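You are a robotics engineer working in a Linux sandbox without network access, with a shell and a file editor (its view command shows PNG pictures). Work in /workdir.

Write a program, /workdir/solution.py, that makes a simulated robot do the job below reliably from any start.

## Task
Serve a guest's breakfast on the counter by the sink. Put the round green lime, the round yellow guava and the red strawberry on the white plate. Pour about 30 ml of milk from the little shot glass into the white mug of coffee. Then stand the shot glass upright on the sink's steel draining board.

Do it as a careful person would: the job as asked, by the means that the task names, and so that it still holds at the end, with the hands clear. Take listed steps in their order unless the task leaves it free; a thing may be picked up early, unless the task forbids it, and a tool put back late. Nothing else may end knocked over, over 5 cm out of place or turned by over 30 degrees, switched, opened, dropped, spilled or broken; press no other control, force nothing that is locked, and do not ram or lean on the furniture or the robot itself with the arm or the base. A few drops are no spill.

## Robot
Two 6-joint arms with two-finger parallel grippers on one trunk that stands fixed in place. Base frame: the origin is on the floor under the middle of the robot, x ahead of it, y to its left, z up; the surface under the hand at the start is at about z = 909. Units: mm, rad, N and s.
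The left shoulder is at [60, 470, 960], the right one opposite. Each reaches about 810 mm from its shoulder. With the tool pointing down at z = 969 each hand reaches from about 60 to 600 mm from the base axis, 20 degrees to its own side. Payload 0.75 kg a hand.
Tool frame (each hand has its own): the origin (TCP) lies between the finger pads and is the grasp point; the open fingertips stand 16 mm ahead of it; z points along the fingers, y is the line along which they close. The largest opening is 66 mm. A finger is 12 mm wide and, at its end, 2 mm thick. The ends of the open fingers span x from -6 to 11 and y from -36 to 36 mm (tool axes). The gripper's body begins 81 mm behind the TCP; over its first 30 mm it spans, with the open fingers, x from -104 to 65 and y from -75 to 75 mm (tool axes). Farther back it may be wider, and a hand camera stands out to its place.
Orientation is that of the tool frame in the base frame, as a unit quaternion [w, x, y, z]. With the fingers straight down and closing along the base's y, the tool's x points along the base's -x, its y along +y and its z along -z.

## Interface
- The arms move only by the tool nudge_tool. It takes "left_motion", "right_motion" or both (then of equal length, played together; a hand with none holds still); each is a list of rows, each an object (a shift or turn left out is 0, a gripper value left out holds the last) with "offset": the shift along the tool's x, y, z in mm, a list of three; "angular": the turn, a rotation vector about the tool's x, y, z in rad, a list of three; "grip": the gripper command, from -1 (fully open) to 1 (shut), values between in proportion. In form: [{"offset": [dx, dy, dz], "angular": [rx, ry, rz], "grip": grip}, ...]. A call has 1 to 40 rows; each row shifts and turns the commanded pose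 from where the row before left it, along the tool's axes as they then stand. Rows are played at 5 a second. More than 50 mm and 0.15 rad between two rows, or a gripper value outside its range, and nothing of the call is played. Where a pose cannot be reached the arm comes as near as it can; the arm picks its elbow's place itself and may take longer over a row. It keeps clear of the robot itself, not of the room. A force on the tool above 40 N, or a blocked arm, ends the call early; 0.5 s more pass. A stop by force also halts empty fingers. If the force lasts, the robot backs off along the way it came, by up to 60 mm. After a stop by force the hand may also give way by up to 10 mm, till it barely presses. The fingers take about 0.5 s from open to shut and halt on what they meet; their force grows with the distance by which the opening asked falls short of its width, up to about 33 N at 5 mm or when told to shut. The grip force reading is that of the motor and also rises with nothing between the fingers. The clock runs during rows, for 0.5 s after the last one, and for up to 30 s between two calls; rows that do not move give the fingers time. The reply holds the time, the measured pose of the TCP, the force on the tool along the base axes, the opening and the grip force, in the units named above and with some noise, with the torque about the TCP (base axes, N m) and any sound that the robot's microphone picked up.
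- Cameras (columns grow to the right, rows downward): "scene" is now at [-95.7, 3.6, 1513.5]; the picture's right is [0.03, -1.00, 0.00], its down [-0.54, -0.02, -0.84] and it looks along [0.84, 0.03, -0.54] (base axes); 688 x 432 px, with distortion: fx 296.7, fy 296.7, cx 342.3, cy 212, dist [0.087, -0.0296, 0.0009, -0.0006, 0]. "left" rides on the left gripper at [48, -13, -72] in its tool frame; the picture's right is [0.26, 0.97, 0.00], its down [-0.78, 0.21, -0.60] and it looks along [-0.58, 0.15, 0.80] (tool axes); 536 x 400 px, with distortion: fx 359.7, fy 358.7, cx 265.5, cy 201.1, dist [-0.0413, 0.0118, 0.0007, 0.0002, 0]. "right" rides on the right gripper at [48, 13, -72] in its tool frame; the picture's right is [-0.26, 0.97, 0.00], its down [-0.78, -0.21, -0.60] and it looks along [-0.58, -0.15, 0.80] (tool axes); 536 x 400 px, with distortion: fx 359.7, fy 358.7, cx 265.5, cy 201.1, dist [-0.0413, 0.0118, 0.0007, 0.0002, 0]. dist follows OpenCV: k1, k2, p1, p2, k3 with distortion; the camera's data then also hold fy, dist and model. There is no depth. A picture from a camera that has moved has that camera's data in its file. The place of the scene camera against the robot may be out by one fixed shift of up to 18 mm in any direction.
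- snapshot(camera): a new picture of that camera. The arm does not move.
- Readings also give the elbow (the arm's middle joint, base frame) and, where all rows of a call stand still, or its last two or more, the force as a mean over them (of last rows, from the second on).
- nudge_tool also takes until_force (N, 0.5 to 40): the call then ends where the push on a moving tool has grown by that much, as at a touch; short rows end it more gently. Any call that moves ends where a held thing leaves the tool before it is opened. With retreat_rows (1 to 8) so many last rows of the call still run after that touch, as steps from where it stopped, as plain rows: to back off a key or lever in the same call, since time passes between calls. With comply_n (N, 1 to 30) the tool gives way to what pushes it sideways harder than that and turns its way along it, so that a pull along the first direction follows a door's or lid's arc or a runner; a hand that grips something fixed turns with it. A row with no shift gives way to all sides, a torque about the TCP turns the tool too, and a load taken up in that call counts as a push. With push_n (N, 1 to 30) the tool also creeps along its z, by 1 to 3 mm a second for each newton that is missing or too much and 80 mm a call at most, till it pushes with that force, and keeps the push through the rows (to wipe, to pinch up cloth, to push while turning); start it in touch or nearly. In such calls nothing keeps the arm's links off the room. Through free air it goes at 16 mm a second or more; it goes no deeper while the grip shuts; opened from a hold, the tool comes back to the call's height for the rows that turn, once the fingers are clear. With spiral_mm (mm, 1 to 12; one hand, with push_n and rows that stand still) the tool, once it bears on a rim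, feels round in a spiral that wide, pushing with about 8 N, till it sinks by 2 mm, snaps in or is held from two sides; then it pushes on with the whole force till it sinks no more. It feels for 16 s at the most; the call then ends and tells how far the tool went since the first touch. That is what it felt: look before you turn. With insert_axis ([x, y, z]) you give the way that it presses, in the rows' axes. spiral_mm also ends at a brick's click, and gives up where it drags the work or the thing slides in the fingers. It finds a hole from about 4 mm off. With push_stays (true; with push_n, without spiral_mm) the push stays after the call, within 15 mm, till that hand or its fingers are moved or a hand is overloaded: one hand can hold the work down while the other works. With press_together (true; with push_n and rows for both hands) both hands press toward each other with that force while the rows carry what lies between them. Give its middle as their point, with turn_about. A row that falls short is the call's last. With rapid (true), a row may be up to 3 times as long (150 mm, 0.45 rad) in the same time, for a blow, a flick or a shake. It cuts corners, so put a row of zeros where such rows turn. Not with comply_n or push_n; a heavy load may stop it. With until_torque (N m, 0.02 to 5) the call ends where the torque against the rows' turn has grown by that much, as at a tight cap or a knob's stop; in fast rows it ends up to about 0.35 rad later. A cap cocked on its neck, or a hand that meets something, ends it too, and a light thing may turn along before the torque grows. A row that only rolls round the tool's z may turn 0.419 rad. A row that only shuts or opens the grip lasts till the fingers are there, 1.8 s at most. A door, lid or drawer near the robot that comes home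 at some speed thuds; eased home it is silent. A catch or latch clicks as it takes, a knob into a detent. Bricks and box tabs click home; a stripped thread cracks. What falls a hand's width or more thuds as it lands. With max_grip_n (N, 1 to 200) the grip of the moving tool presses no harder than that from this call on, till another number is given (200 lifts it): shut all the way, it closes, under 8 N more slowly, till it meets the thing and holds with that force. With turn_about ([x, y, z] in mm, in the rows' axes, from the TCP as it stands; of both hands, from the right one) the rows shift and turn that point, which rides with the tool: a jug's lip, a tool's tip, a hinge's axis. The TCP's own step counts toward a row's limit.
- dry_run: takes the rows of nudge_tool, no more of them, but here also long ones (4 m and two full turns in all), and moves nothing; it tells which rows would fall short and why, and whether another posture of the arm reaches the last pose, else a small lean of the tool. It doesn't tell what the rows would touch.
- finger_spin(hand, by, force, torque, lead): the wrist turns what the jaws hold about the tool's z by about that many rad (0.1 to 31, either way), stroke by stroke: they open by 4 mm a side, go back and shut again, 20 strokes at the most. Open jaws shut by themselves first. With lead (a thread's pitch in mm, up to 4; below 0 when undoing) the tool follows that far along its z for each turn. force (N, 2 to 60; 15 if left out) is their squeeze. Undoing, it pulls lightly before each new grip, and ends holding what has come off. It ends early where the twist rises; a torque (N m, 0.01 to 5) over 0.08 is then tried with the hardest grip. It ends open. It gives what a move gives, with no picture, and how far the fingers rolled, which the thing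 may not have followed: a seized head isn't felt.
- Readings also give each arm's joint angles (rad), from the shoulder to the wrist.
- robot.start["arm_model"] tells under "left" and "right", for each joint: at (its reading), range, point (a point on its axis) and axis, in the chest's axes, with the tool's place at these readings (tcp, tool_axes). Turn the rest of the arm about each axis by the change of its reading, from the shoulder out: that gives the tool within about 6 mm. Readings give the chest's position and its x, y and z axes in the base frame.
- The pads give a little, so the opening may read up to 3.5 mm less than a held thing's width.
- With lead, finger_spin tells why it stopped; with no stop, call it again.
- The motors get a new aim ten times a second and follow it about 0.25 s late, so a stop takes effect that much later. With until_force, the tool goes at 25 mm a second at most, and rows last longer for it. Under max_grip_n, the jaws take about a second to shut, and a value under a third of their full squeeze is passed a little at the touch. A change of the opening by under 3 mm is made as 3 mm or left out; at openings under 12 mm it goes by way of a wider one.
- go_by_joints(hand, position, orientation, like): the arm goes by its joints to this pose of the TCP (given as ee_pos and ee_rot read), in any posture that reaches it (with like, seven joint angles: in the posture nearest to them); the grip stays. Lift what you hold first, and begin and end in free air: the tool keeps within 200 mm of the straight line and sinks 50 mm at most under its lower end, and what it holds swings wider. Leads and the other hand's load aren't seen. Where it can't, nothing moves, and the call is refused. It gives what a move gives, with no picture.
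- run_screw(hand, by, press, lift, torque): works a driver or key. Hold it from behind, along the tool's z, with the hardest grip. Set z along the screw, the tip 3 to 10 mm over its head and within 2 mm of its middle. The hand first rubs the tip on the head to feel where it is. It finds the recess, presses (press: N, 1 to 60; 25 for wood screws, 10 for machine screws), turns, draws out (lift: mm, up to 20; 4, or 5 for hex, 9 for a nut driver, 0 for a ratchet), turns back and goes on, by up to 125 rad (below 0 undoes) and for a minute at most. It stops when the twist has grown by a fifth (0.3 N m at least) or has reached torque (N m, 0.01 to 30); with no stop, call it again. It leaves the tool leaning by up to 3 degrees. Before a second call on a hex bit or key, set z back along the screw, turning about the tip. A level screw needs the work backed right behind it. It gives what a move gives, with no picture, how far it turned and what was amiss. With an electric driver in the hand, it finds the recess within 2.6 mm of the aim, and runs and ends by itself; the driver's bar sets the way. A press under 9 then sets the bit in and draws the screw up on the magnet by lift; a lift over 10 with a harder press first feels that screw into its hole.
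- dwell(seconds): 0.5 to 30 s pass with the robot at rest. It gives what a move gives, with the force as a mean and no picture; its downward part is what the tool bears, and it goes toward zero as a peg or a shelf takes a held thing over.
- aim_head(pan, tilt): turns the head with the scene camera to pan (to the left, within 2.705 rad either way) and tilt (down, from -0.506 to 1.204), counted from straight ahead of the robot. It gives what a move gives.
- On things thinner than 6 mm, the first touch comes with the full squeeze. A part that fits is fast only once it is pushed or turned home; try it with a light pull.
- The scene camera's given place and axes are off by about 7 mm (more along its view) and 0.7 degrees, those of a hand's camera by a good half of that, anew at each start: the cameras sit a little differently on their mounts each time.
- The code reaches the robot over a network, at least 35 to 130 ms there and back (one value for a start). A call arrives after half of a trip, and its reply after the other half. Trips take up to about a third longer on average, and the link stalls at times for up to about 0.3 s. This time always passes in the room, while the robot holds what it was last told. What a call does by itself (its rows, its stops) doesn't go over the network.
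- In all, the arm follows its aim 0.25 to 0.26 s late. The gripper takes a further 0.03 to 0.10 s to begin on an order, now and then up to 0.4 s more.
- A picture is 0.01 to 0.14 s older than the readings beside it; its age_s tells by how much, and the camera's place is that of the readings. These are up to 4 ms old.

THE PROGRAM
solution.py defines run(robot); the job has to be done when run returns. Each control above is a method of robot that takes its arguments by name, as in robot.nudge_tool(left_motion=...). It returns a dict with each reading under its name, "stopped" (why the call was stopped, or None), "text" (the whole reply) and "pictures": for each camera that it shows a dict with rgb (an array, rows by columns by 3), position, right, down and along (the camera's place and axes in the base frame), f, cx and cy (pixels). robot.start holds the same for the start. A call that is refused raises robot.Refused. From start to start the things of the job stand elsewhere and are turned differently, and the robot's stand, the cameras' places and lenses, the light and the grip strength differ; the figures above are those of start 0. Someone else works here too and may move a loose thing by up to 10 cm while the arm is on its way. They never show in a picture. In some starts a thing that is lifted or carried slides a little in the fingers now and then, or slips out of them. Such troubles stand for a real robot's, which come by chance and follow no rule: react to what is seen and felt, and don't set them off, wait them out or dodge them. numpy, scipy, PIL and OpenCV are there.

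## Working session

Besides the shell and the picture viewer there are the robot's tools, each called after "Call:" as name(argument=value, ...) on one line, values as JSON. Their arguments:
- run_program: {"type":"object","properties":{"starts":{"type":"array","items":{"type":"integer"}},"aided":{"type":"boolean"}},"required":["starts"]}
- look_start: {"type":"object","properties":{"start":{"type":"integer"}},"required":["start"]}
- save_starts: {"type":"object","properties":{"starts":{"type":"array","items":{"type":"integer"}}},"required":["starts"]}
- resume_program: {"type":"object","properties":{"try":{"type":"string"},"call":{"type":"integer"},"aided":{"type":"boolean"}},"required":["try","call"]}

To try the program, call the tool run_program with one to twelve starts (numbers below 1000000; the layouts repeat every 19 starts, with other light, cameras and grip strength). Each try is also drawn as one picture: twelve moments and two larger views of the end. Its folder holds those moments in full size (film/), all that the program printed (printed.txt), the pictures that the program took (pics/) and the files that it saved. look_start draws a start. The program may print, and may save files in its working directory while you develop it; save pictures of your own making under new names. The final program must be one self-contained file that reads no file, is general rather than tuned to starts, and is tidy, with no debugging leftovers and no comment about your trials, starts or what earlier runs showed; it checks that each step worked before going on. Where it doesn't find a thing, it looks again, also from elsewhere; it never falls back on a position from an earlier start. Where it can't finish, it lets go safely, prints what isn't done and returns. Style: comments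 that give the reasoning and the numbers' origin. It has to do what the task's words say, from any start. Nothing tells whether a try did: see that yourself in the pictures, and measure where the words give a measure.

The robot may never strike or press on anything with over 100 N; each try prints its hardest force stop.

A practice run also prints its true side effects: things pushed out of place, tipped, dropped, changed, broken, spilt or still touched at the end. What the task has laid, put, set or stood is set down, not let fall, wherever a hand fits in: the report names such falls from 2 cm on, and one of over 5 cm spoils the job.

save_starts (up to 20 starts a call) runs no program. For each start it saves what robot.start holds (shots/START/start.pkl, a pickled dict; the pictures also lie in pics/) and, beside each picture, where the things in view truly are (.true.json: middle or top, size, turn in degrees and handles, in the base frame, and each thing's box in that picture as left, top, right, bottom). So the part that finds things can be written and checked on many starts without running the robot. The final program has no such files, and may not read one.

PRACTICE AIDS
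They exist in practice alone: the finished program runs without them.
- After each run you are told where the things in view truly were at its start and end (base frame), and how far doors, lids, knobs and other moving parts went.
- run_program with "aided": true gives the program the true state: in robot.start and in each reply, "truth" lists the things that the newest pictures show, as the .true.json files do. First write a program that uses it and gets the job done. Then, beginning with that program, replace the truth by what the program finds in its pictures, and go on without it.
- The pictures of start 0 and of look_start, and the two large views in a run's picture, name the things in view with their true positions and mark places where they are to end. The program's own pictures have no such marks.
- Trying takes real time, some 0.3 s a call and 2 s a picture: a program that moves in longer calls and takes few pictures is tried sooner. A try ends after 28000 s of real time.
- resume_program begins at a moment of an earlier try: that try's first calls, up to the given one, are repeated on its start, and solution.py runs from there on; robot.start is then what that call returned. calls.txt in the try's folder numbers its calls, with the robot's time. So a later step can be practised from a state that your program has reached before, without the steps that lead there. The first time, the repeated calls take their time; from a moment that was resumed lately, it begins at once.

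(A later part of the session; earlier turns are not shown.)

View /workdir/pics/a.png

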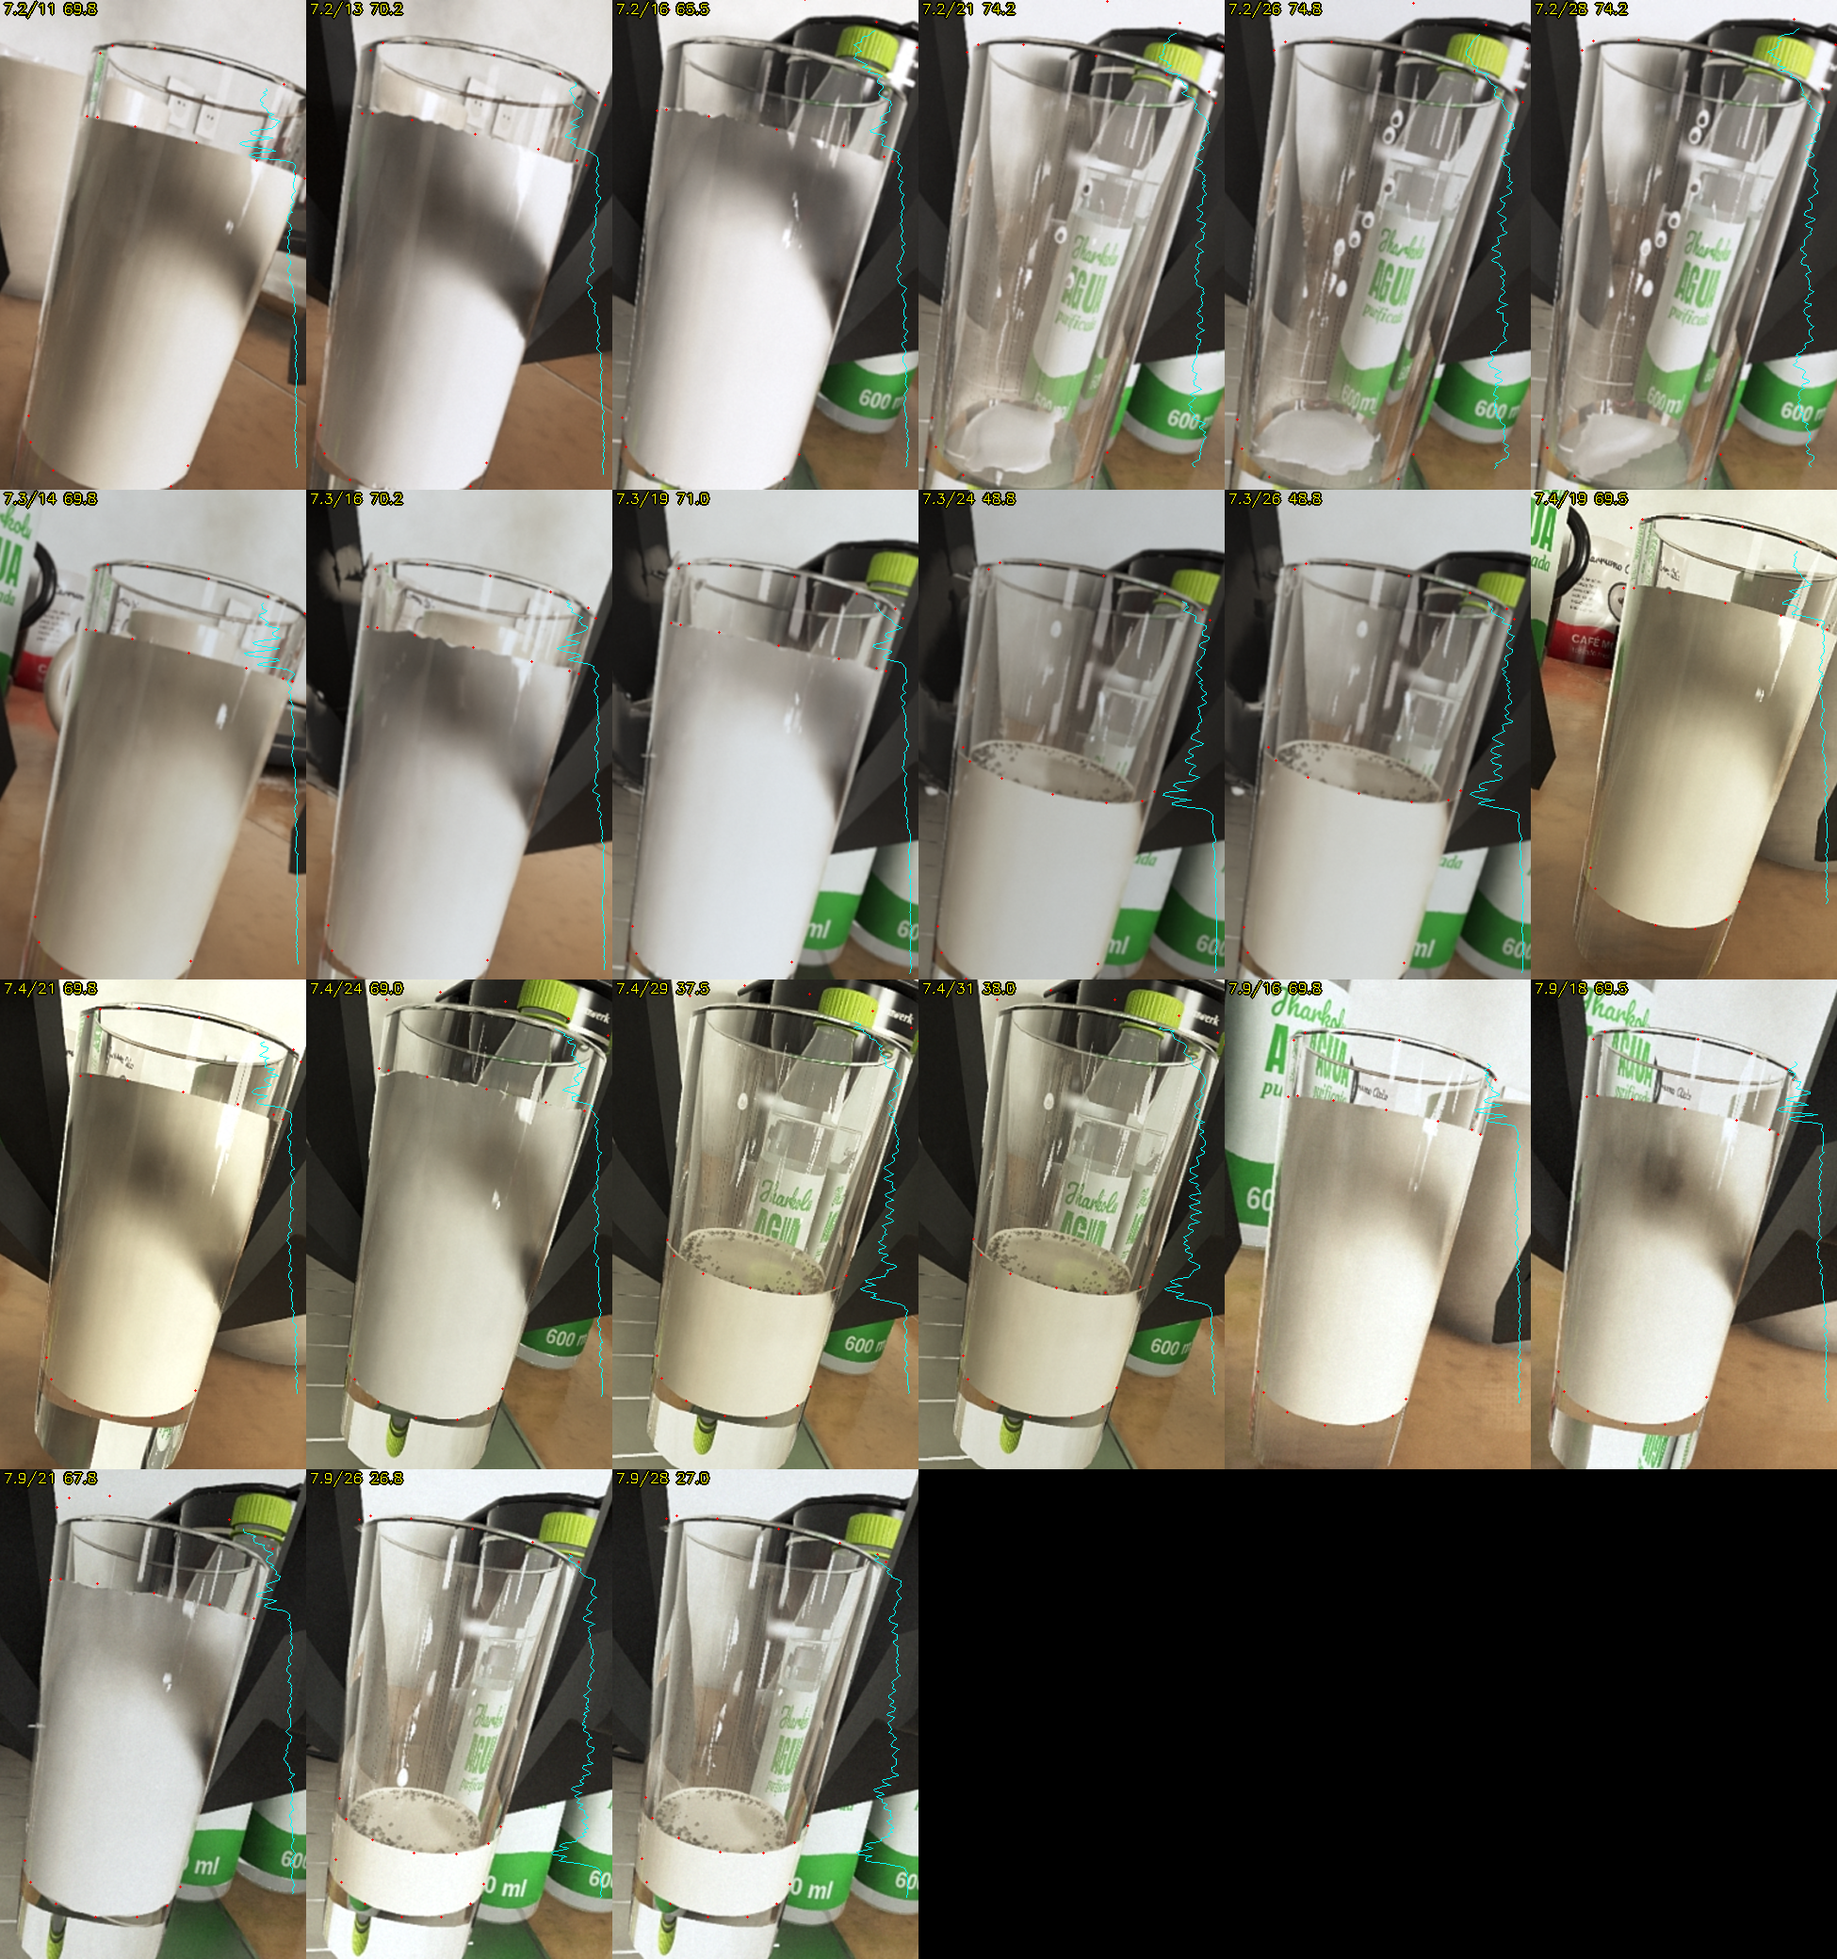

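```bash
cd /workdir && cat mk.sh && wc -l dev/*.py && cat dev/p1*.py
```

```text
#!/bin/bash
cd /workdir; cat dev/p1.py dev/p2.py dev/p3.py dev/p4.py dev/p5.py "$@" > solution.py; python3 -c "import ast;ast.parse(open('solution.py').read())"; wc -l solution.py
   43 dev/camchk.py
   20 dev/col.py
    8 dev/crop.py
   21 dev/e1.py
   37 dev/e2.py
   18 dev/e3.py
   19 dev/e4.py
   22 dev/handchk.py
   18 dev/lag.py
   70 dev/lib0.py
   15 dev/mont.py
   26 dev/ovl.py
  176 dev/p1.py
  234 dev/p2.py
  145 dev/p3.py
  255 dev/p4.py
  445 dev/p5.py
   18 dev/rv.py
    9 dev/t2.py
   26 dev/t3.py
   18 dev/t4.py
   30 dev/t5.py
   13 dev/t6.py
   17 dev/t7.py
   21 dev/tplan.py
   25 dev/tscene.py
   12 dev/vglass.py
   13 dev/vlevel.py
   56 dev/wrap.py
   18 dev/x_cal.py
 1848 total
"""Serve breakfast: fruit on the plate, 30 ml of milk in the coffee, glass on the draining board.

The scene camera finds things to within a centimetre or two. The hand cameras then measure them
against the fingers, from close by, where the few degrees that a hand is off no longer count.
The right hand moves the fruit; the left hand pours in steps and reads the milk's level between.
Units: mm, ml, N and rad, in the base frame unless said otherwise.
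"""
import math

import cv2
import numpy as np
from scipy.optimize import brentq
from scipy.spatial.transform import Rotation

# ---------------------------------------------------------------------------------------------
# The things' measured sizes. Heights count from the counter.

COUNTER = 923.0                       # height of the counter and of the draining board
UP = np.array([0.0, 0.0, 1.0])
FRUITS = {                            # length, width, height
    "lime": (45.0, 39.0, 41.0),
    "guava": (50.0, 44.0, 46.0),
    "strawberry": (37.0, 29.0, 29.0),
}
PLATE_RADIUS, PLATE_HEIGHT = 94.5, 23.0
PLATE_SEEMS = 98.6                    # its radius to a true scene camera, with blur and shadow
PLATE_FLAT, PLATE_FLOOR = 52.0, 8.0                      # its flat middle: radius, height
MUG_RADIUS, MUG_BORE, MUG_HEIGHT = 40.0, 36.0, 88.0      # outer and inner radius, height
HANDLE_REACH, HANDLE_TOP = 78.0, 78.0                    # from the mug's axis; height
BOTTLE_RADIUS, BOTTLE_HEIGHT = 33.0, 243.0
GLASS_HEIGHT, GLASS_RIM, GLASS_FOOT = 80.0, 20.0, 16.5   # outer radii at the rim and the foot
GLASS_FLOOR = 12.0                    # the milk begins above the thick foot
BOARD_FROM_CORNER = (125.0, 100.0)    # the board's middle, from the steel's front right corner
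CLUTTER_HEIGHT = 70.0                 # the hot plate, the tallest thing round the fruit

# The outline of a fingertip as the hand camera sees it: (x, y beyond the pad's face, z), tool axes.
FINGERTIP = np.array([(11.2, 9.3, 0.0), (8.4, 0.0, 16.0), (-1.6, 0.0, 16.0), (-4.6, 0.0, 0.0)])


class Trouble(Exception):
    """A step did not work as meant; whoever catches this looks again or gives up."""


# ---------------------------------------------------------------------------------------------
# Geometry

def unit(v):
    return v / np.linalg.norm(v, axis=-1, keepdims=True)


def turn(rotvec):
    return Rotation.from_rotvec(rotvec).as_matrix()


def turn_of(matrix):
    return Rotation.from_matrix(matrix).as_rotvec()


def level(heading):
    """The level unit vector with this heading."""
    return np.array([math.cos(heading), math.sin(heading), 0.0])


def heading_of(v):
    return math.atan2(v[1], v[0])


def apart(a, b):
    """Distance as seen from above."""
    return math.hypot(a[0] - b[0], a[1] - b[1])


def on_counter(xy, height=0.0):
    return np.array([xy[0], xy[1], COUNTER + height])


def tool_axes(heading, pitch):
    """Fingers along the heading and pitched down, closing level, with the camera underneath."""
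    z = math.cos(pitch) * level(heading) - math.sin(pitch) * UP
    y = np.cross(UP, level(heading))
    return np.stack([np.cross(y, z), y, z], axis=1)


def arc(radius, height, start=-180.0, stop=180.0, n=24):
    """Points on a level circle; the angles are degrees from x, which faces the camera."""
    a = np.radians(np.linspace(start, stop, n, endpoint=stop - start < 360))
    return np.stack([radius * np.cos(a), radius * np.sin(a), np.full(n, float(height))], axis=1)


def line(a, b, n):
    return np.linspace(np.array(a, float), np.array(b, float), n)


def ramp(x, zero, one):
    """0 at `zero` and 1 at `one`, straight between: a soft threshold."""
    return np.clip((x - zero) / (one - zero), 0.0, 1.0)


# ---------------------------------------------------------------------------------------------
# Pictures

class View:
    """A picture with its camera. `shift` corrects the camera's place."""

    def __init__(self, picture, shift=0.0):
        self.rgb = np.asarray(picture["rgb"], np.float32)
        self.eye = np.array(picture["position"], float) + shift
        self.axes = np.stack([picture["right"], picture["down"], picture["along"]], axis=1)
        self.matrix = np.array([[picture["f"], 0, picture["cx"]],
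                                [0, picture.get("fy", picture["f"]), picture["cy"]], [0, 0, 1.0]])
        self.dist = np.array(picture.get("dist", np.zeros(5)), float)
        self.set_white(np.full(3, 225.0))

    def set_white(self, white):
        """Colour as logarithms against white, which shade and exposure leave nearly alone."""
        smooth = cv2.GaussianBlur(self.rgb, (0, 0), 0.6)
        r, g, b = np.moveaxis(np.log((smooth + 4) / (white + 4)).astype(np.float32), -1, 0)
        self.red, self.yellow, self.light = r - g, g - b, g

    def project(self, points):
        q = (points - self.eye) @ self.axes
        depth = np.maximum(q[..., 2], 1.0)
        x, y = q[..., 0] / depth, q[..., 1] / depth
        k1, k2, p1, p2, k3 = self.dist
        rr = np.minimum(x * x + y * y, 2.2)      # the lens model folds back beyond the corners
        gain = 1 + rr * (k1 + rr * (k2 + rr * k3))
        u = x * gain + 2 * p1 * x * y + p2 * (rr + 2 * x * x)
        v = y * gain + 2 * p2 * x * y + p1 * (rr + 2 * y * y)
        return np.stack([u, v], axis=-1) * self.matrix[[0, 1], [0, 1]] + self.matrix[:2, 2]

    def rays(self, pixels):
        flat = cv2.undistortPoints(np.array(pixels, float).reshape(-1, 1, 2), self.matrix, self.dist)
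        return unit(np.c_[flat.reshape(-1, 2), np.ones(len(flat))] @ self.axes.T)

    def at_height(self, ray, z):
        return self.eye + ray * (z - self.eye[2]) / min(ray[2], -1e-3)

    def outline(self, points, grow=0):
        """Mask of the convex outline of these points."""
        mask = np.zeros(self.light.shape, np.uint8)
        hull = cv2.convexHull(np.clip(self.project(points), -5000, 5000).round().astype(np.int32))
        cv2.fillConvexPoly(mask, hull, 1)
        return cv2.dilate(mask, np.ones((2 * grow + 1,) * 2, np.uint8)) > 0

    def facing(self, origins, points, axes=UP):
        """Places a round thing's points at each origin, its x facing the camera, z on its axis."""
        axes = np.broadcast_to(axes, origins.shape)
        y = unit(np.cross(axes, self.eye - origins))
        return origins[:, None] + points @ np.stack([np.cross(y, axes), y, axes], axis=1)


def sample(image, pixels):
    """The image at a table of pixels (rows x columns x 2); NaN outside of it."""
    pixels = np.ascontiguousarray(pixels, np.float32)
    return cv2.remap(np.asarray(image, np.float32), pixels, None, cv2.INTER_LINEAR,
                     borderMode=cv2.BORDER_CONSTANT, borderValue=(math.nan,) * 4)


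def row_means(values, hidden=0.0):
    """Mean of each row without its NaNs; `hidden` where over three quarters are NaN."""
    seen = np.isfinite(values).sum(axis=1)
    means = np.nansum(values, axis=1) / np.maximum(seen, 1)
    return np.where(seen * 4 >= values.shape[1], means, hidden)


def best_on_grid(score, x_range, y_range, step):
    """The point of the counter that scores best, by a coarse grid and a fine one round its best."""
    for _ in range(2):
        xs, ys = np.meshgrid(np.arange(*x_range, step), np.arange(*y_range, step))
        spots = np.stack([xs.ravel(), ys.ravel(), np.full(xs.size, COUNTER)], axis=1)
        scores = np.concatenate([score(part) for part in np.array_split(spots, len(spots) // 4000 + 1)])
        best = spots[np.argmax(scores)]
        x_range, y_range = [(c - 1.5 * step, c + 1.5 * step) for c in best[:2]]
        step /= 6
    return best, float(scores.max())
```

```bash
cd /workdir && cat dev/p2*.py
```

```text
# ---------------------------------------------------------------------------------------------
# Finding things in the scene camera's picture
#
# Against the white wall, (red, yellow) of View.set_white measure: tile (0.25, 0.29), china, milk
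# and steel (0.02, 0.03 to 0.10), lime (-0.34, 1.08), guava (0.04, 0.98), strawberry (1.2, 0.23),
# bottle caps (-0.13, 1.07). The thresholds lie about half way between these.

WORK_X, WORK_Y = (200.0, 760.0), (-800.0, 520.0)     # the part of the counter the arms reach


def fruit_colour(view, name):
    if name == "strawberry":
        return (view.red > 0.62) & (view.light + view.red > -1.3)
    ripe = (view.yellow > 0.66) & (view.light > -1.3)
    if name == "lime":
        return ripe & (view.red < -0.11) & (view.red > -0.75)
    return ripe & (view.red >= -0.11) & (view.red < 0.2)


def blobs(mask, least):
    """Outlines of the mask's patches, without specks and threads."""
    mask = cv2.morphologyEx(mask.astype(np.uint8), cv2.MORPH_OPEN, np.ones((least, least), np.uint8))
    return [c[:, 0] for c in cv2.findContours(mask, cv2.RETR_EXTERNAL, cv2.CHAIN_APPROX_NONE)[0]]


def cylinder_points(foot, radius, height):
    return foot + np.vstack([arc(radius, 0.0), arc(radius, height)])


class Scene(View):
    """A picture of the whole counter, balanced on the wall behind it.

    `hidden` are balls (x, y, z, radius) that fill a hand which stands in the picture.
    """

    def __init__(self, picture, shift=0.0, hidden=()):
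        super().__init__(picture, shift)
        wall = np.array([line((900, -600, z), (900, 600, z), 60) for z in range(1050, 1200, 15)])
        colours = sample(self.rgb, self.project(wall)).reshape(-1, 3)
        colours = colours[np.isfinite(colours[:, 0])]
        brightness = colours.sum(axis=1)
        self.set_white(np.median(colours[brightness >= np.median(brightness)], axis=0))
        tint = np.maximum(np.abs(self.red - 0.02), np.abs(self.yellow - 0.05))
        self.grey = ramp(tint, 0.20, 0.07)
        self.white = self.grey * ramp(self.light, -0.85, -0.35)
        self.dark = ramp(self.light, -0.7, -1.2)
        self.tile = ramp(self.red, 0.08, 0.20) * ramp(self.red, 0.6, 0.45) * ramp(self.yellow, 0.7, 0.55)
        for *middle, radius in hidden:
            cube = middle + (radius + 4) * np.vstack([arc(1, 0, n=8), UP, -UP])
            covered = self.outline(cube)
            self.white[covered] = self.dark[covered] = self.tile[covered] = np.nan

    def mean(self, image, spots, points, hidden=0.0):
        """The image's mean over a round thing's points, for the thing standing on each spot."""
        return row_means(sample(image, self.project(self.facing(spots, points))), hidden)

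    def fruit(self, name):
        """Middle of the patch with the fruit's colour, size and roundness, or None."""
        length, width, height = FRUITS[name]
        best, least = None, 1.0
        for outline in blobs(fruit_colour(self, name), 3):
            rays = self.rays(outline)
            mean_ray = unit(rays.mean(axis=0))
            middle = self.at_height(mean_ray, COUNTER + height / 2)
            if not (WORK_X[0] - 40 < middle[0] < WORK_X[1] and WORK_Y[0] < middle[1] < WORK_Y[1]):
                continue
            side = unit(np.cross(mean_ray, UP))
            flat = rays @ np.stack([side, np.cross(mean_ray, side)], axis=1)
            flat = (flat * np.linalg.norm(middle - self.eye)).astype(np.float32)
            # The outline runs through the edge pixels' middles: one pixel, 2.5 mm, is missing.
            short, long = np.sort(cv2.minAreaRect(flat)[1]) + 2.5
            fill = cv2.contourArea(flat) / max(cv2.contourArea(cv2.convexHull(flat)), 1.0)
            # Smaller is forgiven sooner than larger: another fruit may hide a part of this one.
            misfit = (max((long - length) / 14, (width - long) / 16, 0) ** 2
                      + max((short - length) / 10, (width - short) / 22, 0) ** 2
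                      + max(0.9 - fill, 0) ** 2 / 0.3 ** 2)
            if name != "strawberry":      # the sponge's yellow side carries a dark green pad
                ring = middle + 0.8 * length * (arc(1, 0)[:, :1] * side + arc(1, 0)[:, 1:2] * np.cross(mean_ray, side))
                pad = (self.red < -0.2) & (self.yellow < 0.55) & (self.light < -0.6)
                misfit += 6 * row_means(sample(pad, self.project(ring[None])))[0]
            if misfit < least:
                best, least = middle, misfit
        return best

    def plate(self, front):
        """Foot of the white disc with tile all round it, behind the counter's front edge, or None."""
        # The gap between the rings allows for 6 % of scale, from an error in the camera's height.
        inside = np.vstack([arc(PLATE_RADIUS - 9, PLATE_HEIGHT - 3, n=32), arc(70, 14)])
        outside = np.vstack([arc(PLATE_RADIUS + d, PLATE_HEIGHT - 3, n=32) for d in (6, 14)])
        spot, score = best_on_grid(
            lambda s: self.mean(self.white, s, inside) - self.mean(self.white, s, outside, 1.0)
            + 0.5 * self.mean(self.tile, s, outside), (front, WORK_X[1]), WORK_Y, 9.0)
        return spot if score > 0.7 else None

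    def plate_rim(self, foot):
        """The plate's foot and seeming radius, from where the white ends along 72 spokes."""
        radii, spokes = np.arange(75.0, 120.0, 0.5), arc(1, 0, n=72)
        pixels = self.project(foot + PLATE_HEIGHT * UP + spokes[:, None] * radii[:, None])
        whiteness = sample(self.light - 2 * self.red - self.yellow, pixels) + 0 * sample(self.white, pixels)
        slope = np.gradient(cv2.GaussianBlur(whiteness, (9, 1), 2), axis=1)
        seen = np.isfinite(slope).all(axis=1)
        if seen.sum() < 30:
            return foot, PLATE_SEEMS
        ends, terms = radii[slope[seen].argmin(axis=1)], np.c_[np.ones(72), spokes[:, :2]][seen]
        weights = np.ones(len(ends))
        for _ in range(6):                # spokes that end on a fruit or a shadow count less
            fit = np.linalg.lstsq(terms * weights[:, None], ends * weights, rcond=None)[0]
            weights = 1 / np.hypot(1, (ends - terms @ fit) / 4)
        return foot + (fit[1], fit[2], 0.0), fit[0]

    def mug(self):
        """Foot of the white cylinder with dark coffee behind the near side of its rim, or None."""
        wall = np.vstack([arc(MUG_RADIUS - 1, z, -65, 65, 7) for z in (18, 38, 58, 80)])
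        coffee = np.vstack([arc(MUG_BORE - 6, MUG_HEIGHT, -55, 55, 7), arc(18, MUG_HEIGHT, -60, 60, 4)])
        rim = arc(MUG_RADIUS - 2, MUG_HEIGHT)
        beside = np.vstack([line((0, s * 45, 20), (0, s * 45, 85), 6) for s in (-1, 1)]
                           + [arc(44, 0, -50, 50, 8)])
        spot, score = best_on_grid(
            lambda s: self.mean(self.white, s, wall) + self.mean(self.dark, s, coffee)
            + 0.5 * self.mean(self.white, s, rim) - self.mean(self.white, s, beside, 1.0),
            WORK_X, WORK_Y, 7.0)
        return spot if score > 1.5 else None

    def handle(self, mug):
        """Headings where the handle may stick out: all where no bare tile shows in its place."""
        loop = np.array([(58, 0, 71), (68, 0, 62), (72, 0, 48), (68, 0, 34), (58, 0, 24)], float)
        headings = np.radians(np.arange(0, 360, 10))
        points = np.array([mug + loop @ turn(h * UP).T for h in headings])
        return headings[row_means(sample(self.white, self.project(points))) > 0.45]

    def bottles(self):
        """Feet of the bottles: a yellow-green cap with a white and green label right under it."""
        cap = ramp(self.yellow, 0.5, 0.85) * ramp(self.red, 0.1, 0.0) * ramp(self.light, -1.2, -0.8)
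        label = np.maximum(self.white, ramp(self.red, -0.05, -0.25))
        top = np.vstack([arc(13, BOTTLE_HEIGHT - 3, n=12), arc(15, BOTTLE_HEIGHT - 13, -70, 70, 6)])
        body = np.vstack([arc(BOTTLE_RADIUS - 3, z, -70, 70, 5) for z in range(20, 150, 20)])
        found = []
        while len(found) < 4:
            def score(spots):
                free = np.ones(len(spots))
                for other in found:
                    free *= np.linalg.norm(spots - other, axis=1) > 1.6 * BOTTLE_RADIUS
                return free * self.mean(cap, spots, top) * self.mean(label, spots, body)
            spot, value = best_on_grid(score, (WORK_X[0], 860), WORK_Y, 9.0)
            if value < 0.4:
                break
            found.append(spot)
        return found

    def glass(self, mug, others):
        """Foot of the small white body that stands out from all round it, or None.

        `others` are (foot, radius) of things where the glass cannot stand. The mug may hide a part.
        """
        milky = np.clip(self.light, -1.2, 0.0) - 0.7 * (1 - self.grey)
        hidden = milky.copy()
        if mug is not None:
            hidden[self.outline(cylinder_points(mug, MUG_RADIUS, MUG_HEIGHT), 1)] = np.nan
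        body = np.vstack([arc(14, z, -50, 50, 4) for z in (17, 28, 39, 50)] + [arc(8, 62, n=4)])
        left, right = [line((0, s * 21, 15), (0, s * 24, 65), 7) for s in (1, -1)]
        below, above = arc(18, 4, -45, 45, 6), arc(22, 76, 135, 225, 6)

        def score(spots):
            values = sample(hidden, self.project(self.facing(spots, body)))
            inner = row_means(values, -2.0)
            spread = row_means(np.abs(values - inner[:, None]))
            gaps = np.array([np.minimum(inner - self.mean(hidden, spots, part, -0.9), 1.0)
                             for part in (left, right, below, above)])
            total = gaps.mean(axis=0) + 0.5 * gaps[:2].min(axis=0) - 2 * spread + 0.5 * inner
            for foot, radius in others:
                total -= 2.0 * (np.linalg.norm(spots - foot, axis=1) < radius + 12)
            return total
        spot, value = best_on_grid(score, WORK_X, (-350.0, WORK_Y[1]), 5.0)
        return spot - 4 * level(heading_of(spot - self.eye)) if value > 0.35 else None

    def board(self, in_front):
        """Middle of the draining board, from the corner where the sink's steel meets the tiles.

        `in_front` are (foot, radius, height) of things that may hide the steel's edges.
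        """
        tile = self.tile.copy()
        for thing in in_front:
            tile[self.outline(cylinder_points(*thing), 3)] = np.nan

        def edges(d):     # points d inside the steel's front edge and its right edge
            return line((d, 5, 0), (d, 330, 0), 24), line((5, d, 0), (150, d, 0), 24)

        def score(spots):
            steps = [sample(tile, self.project(spots[:, None] + outer))
                     - sample(tile, self.project(spots[:, None] + inner))
                     for outer, inner in zip(edges(-6.0), edges(6.0))]
            # Just outside the corner, where both edges would run on, there is no steel any more.
            beyond = np.vstack([line((6, -8, 0), (6, -60, 0), 6), line((25, -8, 0), (25, -60, 0), 6)])
            steel = 1 - row_means(sample(tile, self.project(spots[:, None] + beyond)), 1.0)
            return (row_means(steps[0]) + row_means(steps[1], 0.4)) / 2 - 0.5 * steel
        corner, value = best_on_grid(score, WORK_X, (-100.0, WORK_Y[1]), 6.0)
        return corner + (*BOARD_FROM_CORNER, 0.0) if value > 0.35 else None

    def clutter(self, known):
        """Distance from each 4 mm cell of the counter to where anything but tile shows.

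        `known` are (foot, radius, height) of things that are reckoned with by their own shapes.
        """
        other = (self.red < 0.14) | (self.yellow > 0.66) | (self.red > 0.62) | (self.light < -1.7)
        for thing in known:
            other &= ~self.outline(cylinder_points(*thing), 2)
        xs, ys = np.meshgrid(np.arange(*WORK_X, 4.0), np.arange(*WORK_Y, 4.0), indexing="ij")
        cells = sample(other, self.project(np.stack([xs, ys, np.full(xs.shape, COUNTER)], axis=-1))) > 0.5
        cells = cv2.morphologyEx(cells.astype(np.uint8), cv2.MORPH_OPEN, np.ones((4, 4), np.uint8))
        return 4.0 * cv2.distanceTransform(1 - cells, cv2.DIST_L2, 5)


    def things(self):
        """Feet of all the things of the job that show, by name, and the board's middle."""
        found = {"mug": self.mug()}
        in_front = [(found["mug"], MUG_RADIUS, MUG_HEIGHT)] if found["mug"] is not None else []
        board = self.board(in_front)
        found["plate"] = self.plate(WORK_X[0] if board is None else board[0] - BOARD_FROM_CORNER[0])
        taken = [(foot, BOTTLE_RADIUS) for foot in self.bottles()] + [thing[:2] for thing in in_front]
        if found["plate"] is not None:
            found["plate"] = self.plate_rim(found["plate"])[0]
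            taken.append((found["plate"], PLATE_RADIUS))
        found["glass"] = self.glass(found["mug"], taken)
        if found["glass"] is not None:
            board = self.board(in_front + [(found["glass"], GLASS_RIM, GLASS_HEIGHT)])
        found["board"] = board
        for name in FRUITS:
            middle = self.fruit(name)
            if middle is not None:
                if found["plate"] is not None and apart(middle, found["plate"]) < PLATE_RADIUS:
                    middle = self.at_height(unit(middle - self.eye), middle[2] + PLATE_FLOOR)
                found[name] = on_counter(middle)
        return {name: foot for name, foot in found.items() if foot is not None}
```

```bash
cd /workdir && cat dev/p3*.py
```

```text
# ---------------------------------------------------------------------------------------------
# Measuring things in a hand camera's picture

def best_fit(score, spread):
    """The parameters round zero that score best, and their score.

    Random trials; the best twentieth breed the next round with less scatter, while the edges that
    `score(trials, reach)` compares narrow from 5 px to 1.5 px.
    """
    rng = np.random.default_rng(0)
    spread = np.array(spread, float)
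    trials = rng.normal(size=(4000, len(spread))) * spread
    for i, reach in enumerate((5.0, 4.0, 3.0, 2.5, 2.0, 1.5, 1.5, 1.5)):
        scores = score(trials, reach)
        ranks = np.argsort(0.004 * ((trials / spread) ** 2).sum(axis=1) - scores)[:60]
        best, value = trials[ranks[0]], float(scores[ranks[0]])
        parents = trials[ranks]
        scatter = 0.25 * 0.65 ** i * np.cov(parents.T) + np.diag((0.15 * 0.6 ** i * spread) ** 2)
        children = np.repeat(parents, 19, axis=0) + rng.multivariate_normal(0 * spread, scatter, 60 * 19)
        trials = np.vstack([parents, children])
    return best, value


def path(corners, n):
    """A polyline with n pieces between each two corners."""
    return np.vstack([corners[:1]] + [line(a, b, n + 1)[1:] for a, b in zip(corners, corners[1:])])


def glass_radius(height):
    return GLASS_FOOT + (GLASS_RIM - GLASS_FOOT) * height / GLASS_HEIGHT


class CloseUp(View):
    """A hand camera's picture, with the pose (tcp, hand) that the hand had."""

    def __init__(self, picture, tcp, hand, shift):
        super().__init__(picture, hand @ shift)
        self.tcp, self.hand = tcp, hand
        self.blurred = {}

    def across(self, curves, reach, places=(-1, 1)):
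        """(light, red, yellow) beside each piece of each curve, from its left to its right."""
        if reach not in self.blurred:
            colour = np.dstack([self.light, self.red, self.yellow])
            self.blurred[reach] = cv2.GaussianBlur(colour, (0, 0), 0.5 * reach)
        pixels = self.project(curves)
        middles = (pixels[:, 1:] + pixels[:, :-1]) / 2
        step = reach * unit(np.diff(pixels, axis=1) + 1e-9)[..., ::-1] * (-1, 1)
        return [sample(self.blurred[reach], middles + place * step) for place in places]

    def edge(self, curves, reach, brighter=0):
        """0 to 1 for each curve: how much of it lies on an edge; with `brighter`, only on one where
        its right (1) or its left (-1) is the brighter side.

        A step of 12 % in light counts as half an edge. Neighbours are averaged first, so that
        print and grain, whose steps change sign, cancel.
        """
        left, right = self.across(curves, reach)
        steps = right - left
        steps = (steps[:, 1:] + steps[:, :-1]) / 2
        size = np.linalg.norm(steps, axis=-1) * (brighter * steps[..., 0] >= 0)
        return row_means(size / (size + 0.12), 0.2)

    def dark_line(self, curves, reach):
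        """0 to 1 for each curve: how much of it lies on a thin dark line."""
        left, middle, right = [c[..., 0] for c in self.across(curves, reach, (-1.5, 0, 1.5))]
        depth = np.maximum(np.minimum(left, right) - middle, 0)
        return row_means(depth / (depth + 0.15 / reach), 0.1)

    def camera_shift(self, opening):
        """Where the camera really sits (tool axes), from the outlines of the open fingertips."""
        def score(shifts, reach):
            total = 0.0
            for side in (1, -1):
                tip = (path(FINGERTIP, 6) + (0, opening / 2, 0)) * (1, side, 1)
                left, right = self.across(self.tcp + (tip - shifts[:, None]) @ self.hand.T, reach)
                total += row_means(np.tanh(side * (right - left)[..., 0])) / 2
            return total
        return best_fit(score, (4.0, 4.0, 4.0))

    def glass_score(self, feet, axes, reach, filled):
        """How well glasses with these feet and axes, with milk up to `filled`, fit the picture."""
        def placed(points):
            return self.facing(feet, points, axes)
        # The outline is where the rays graze the wall, a little to the camera's side of its middle.
        graze = math.degrees(math.acos(GLASS_RIM / apart(self.eye, feet[0])))
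        sides = [self.edge(placed(np.vstack([arc(glass_radius(z) - 0.6, z, a, a, 1)
                                             for z in np.linspace(GLASS_FLOOR, 66, 13)])), reach)
                 for a in (graze, -graze)]
        floor = self.edge(placed(arc(glass_radius(GLASS_FLOOR) - 0.6, GLASS_FLOOR, -70, 70, 13)), reach, -1)
        rim = self.dark_line(placed(arc(GLASS_RIM - 0.6, GLASS_HEIGHT, -70, 70, 15)), reach)
        milk = np.vstack([arc(glass_radius(z), z, -50, 50, 5)
                          for z in np.linspace(GLASS_FLOOR + 4, max(filled - 4, GLASS_FLOOR + 5), 5)])
        pixels = self.project(placed(milk))
        tint = np.hypot(sample(self.red, pixels) - 0.04, sample(self.yellow, pixels) - 0.08)
        plain = row_means(ramp(tint, 0.30, 0.15) * ramp(sample(self.light, pixels), -1.8, -1.2))
        return (sides[0] + sides[1] + np.minimum(*sides) + 1.5 * floor + rim) / 5.5 * plain

    def glass(self, foot, axis, spread, filled):
        """Foot, axis and score of the best fitting glass within about `spread` of this one."""
        # The hand may be some degrees off, which tips the whole picture about the TCP.
        def poses(trials):
            tip = np.c_[trials[:, 3:], np.zeros(len(trials))]
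            return (foot + trials[:, :3] + np.cross(tip, foot - self.tcp), unit(axis + np.cross(tip, axis)))
        best, value = best_fit(lambda t, reach: self.glass_score(*poses(t), reach, filled),
                               (spread, spread, 4.0, 0.06, 0.06))
        feet, axes = poses(best[None])
        return feet[0], axes[0], value

    def level_scores(self, foot, axis):
        heights = np.arange(GLASS_FLOOR + 2, GLASS_HEIGHT, 0.25)
        arcs = np.array([self.facing(foot[None], arc(glass_radius(z) - 0.6, z, -70, 70, 29), axis)[0]
                         for z in heights])
        left, right = self.across(arcs, 2.0)
        steps = right - left
        steps = steps[12:-12] - (steps[6:-18] + steps[18:-6]) / 2
        size = np.linalg.norm((steps[:, 1:] + steps[:, :-1]) / 2, axis=-1)
        return heights[12:-12], row_means(size / (size + 0.08)), steps

    def milk_level(self, foot, axis):
        heights, scores, _ = self.level_scores(foot, axis)
        first = int(np.argmax(scores > 0.7 * scores.max()))
        return float(heights[first + np.argmax(scores[first:first + 10])])

    def fruit(self, name, foot, floor):
        """Foot and long way of the fruit nearest to `foot`, lying `floor` above the counter, or None."""
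        length, width, height = FRUITS[name]
        found = []
        for outline in blobs(fruit_colour(self, name), 7):
            rays = self.rays(cv2.convexHull(outline)[:, 0])
            ray = unit(rays.mean(axis=0))
            side = unit(np.cross(ray, self.hand[:, 0]))
            plane = np.stack([side, np.cross(ray, side)], axis=1)
            m = cv2.moments((rays @ plane / (rays @ ray)[:, None]).astype(np.float32) * 1000)
            if m["m00"] <= 0:
                continue
            ray = unit(ray + plane @ (m["m10"], m["m01"]) / m["m00"] / 1000)
            middle = self.at_height(ray, COUNTER + floor + height / 2)
            size = 2 * math.sqrt(m["m00"] / math.pi) / 1000 * np.linalg.norm(middle - self.eye)
            angle = math.atan2(2 * m["mu11"], m["mu20"] - m["mu02"]) / 2
            along = plane @ (math.cos(angle), math.sin(angle))
            if 0.6 * width < size < 1.3 * length:
                found.append((on_counter(middle), heading_of(along - ray * along[2] / ray[2]), size))
        return min(found, key=lambda f: apart(f[0], foot), default=None)
```

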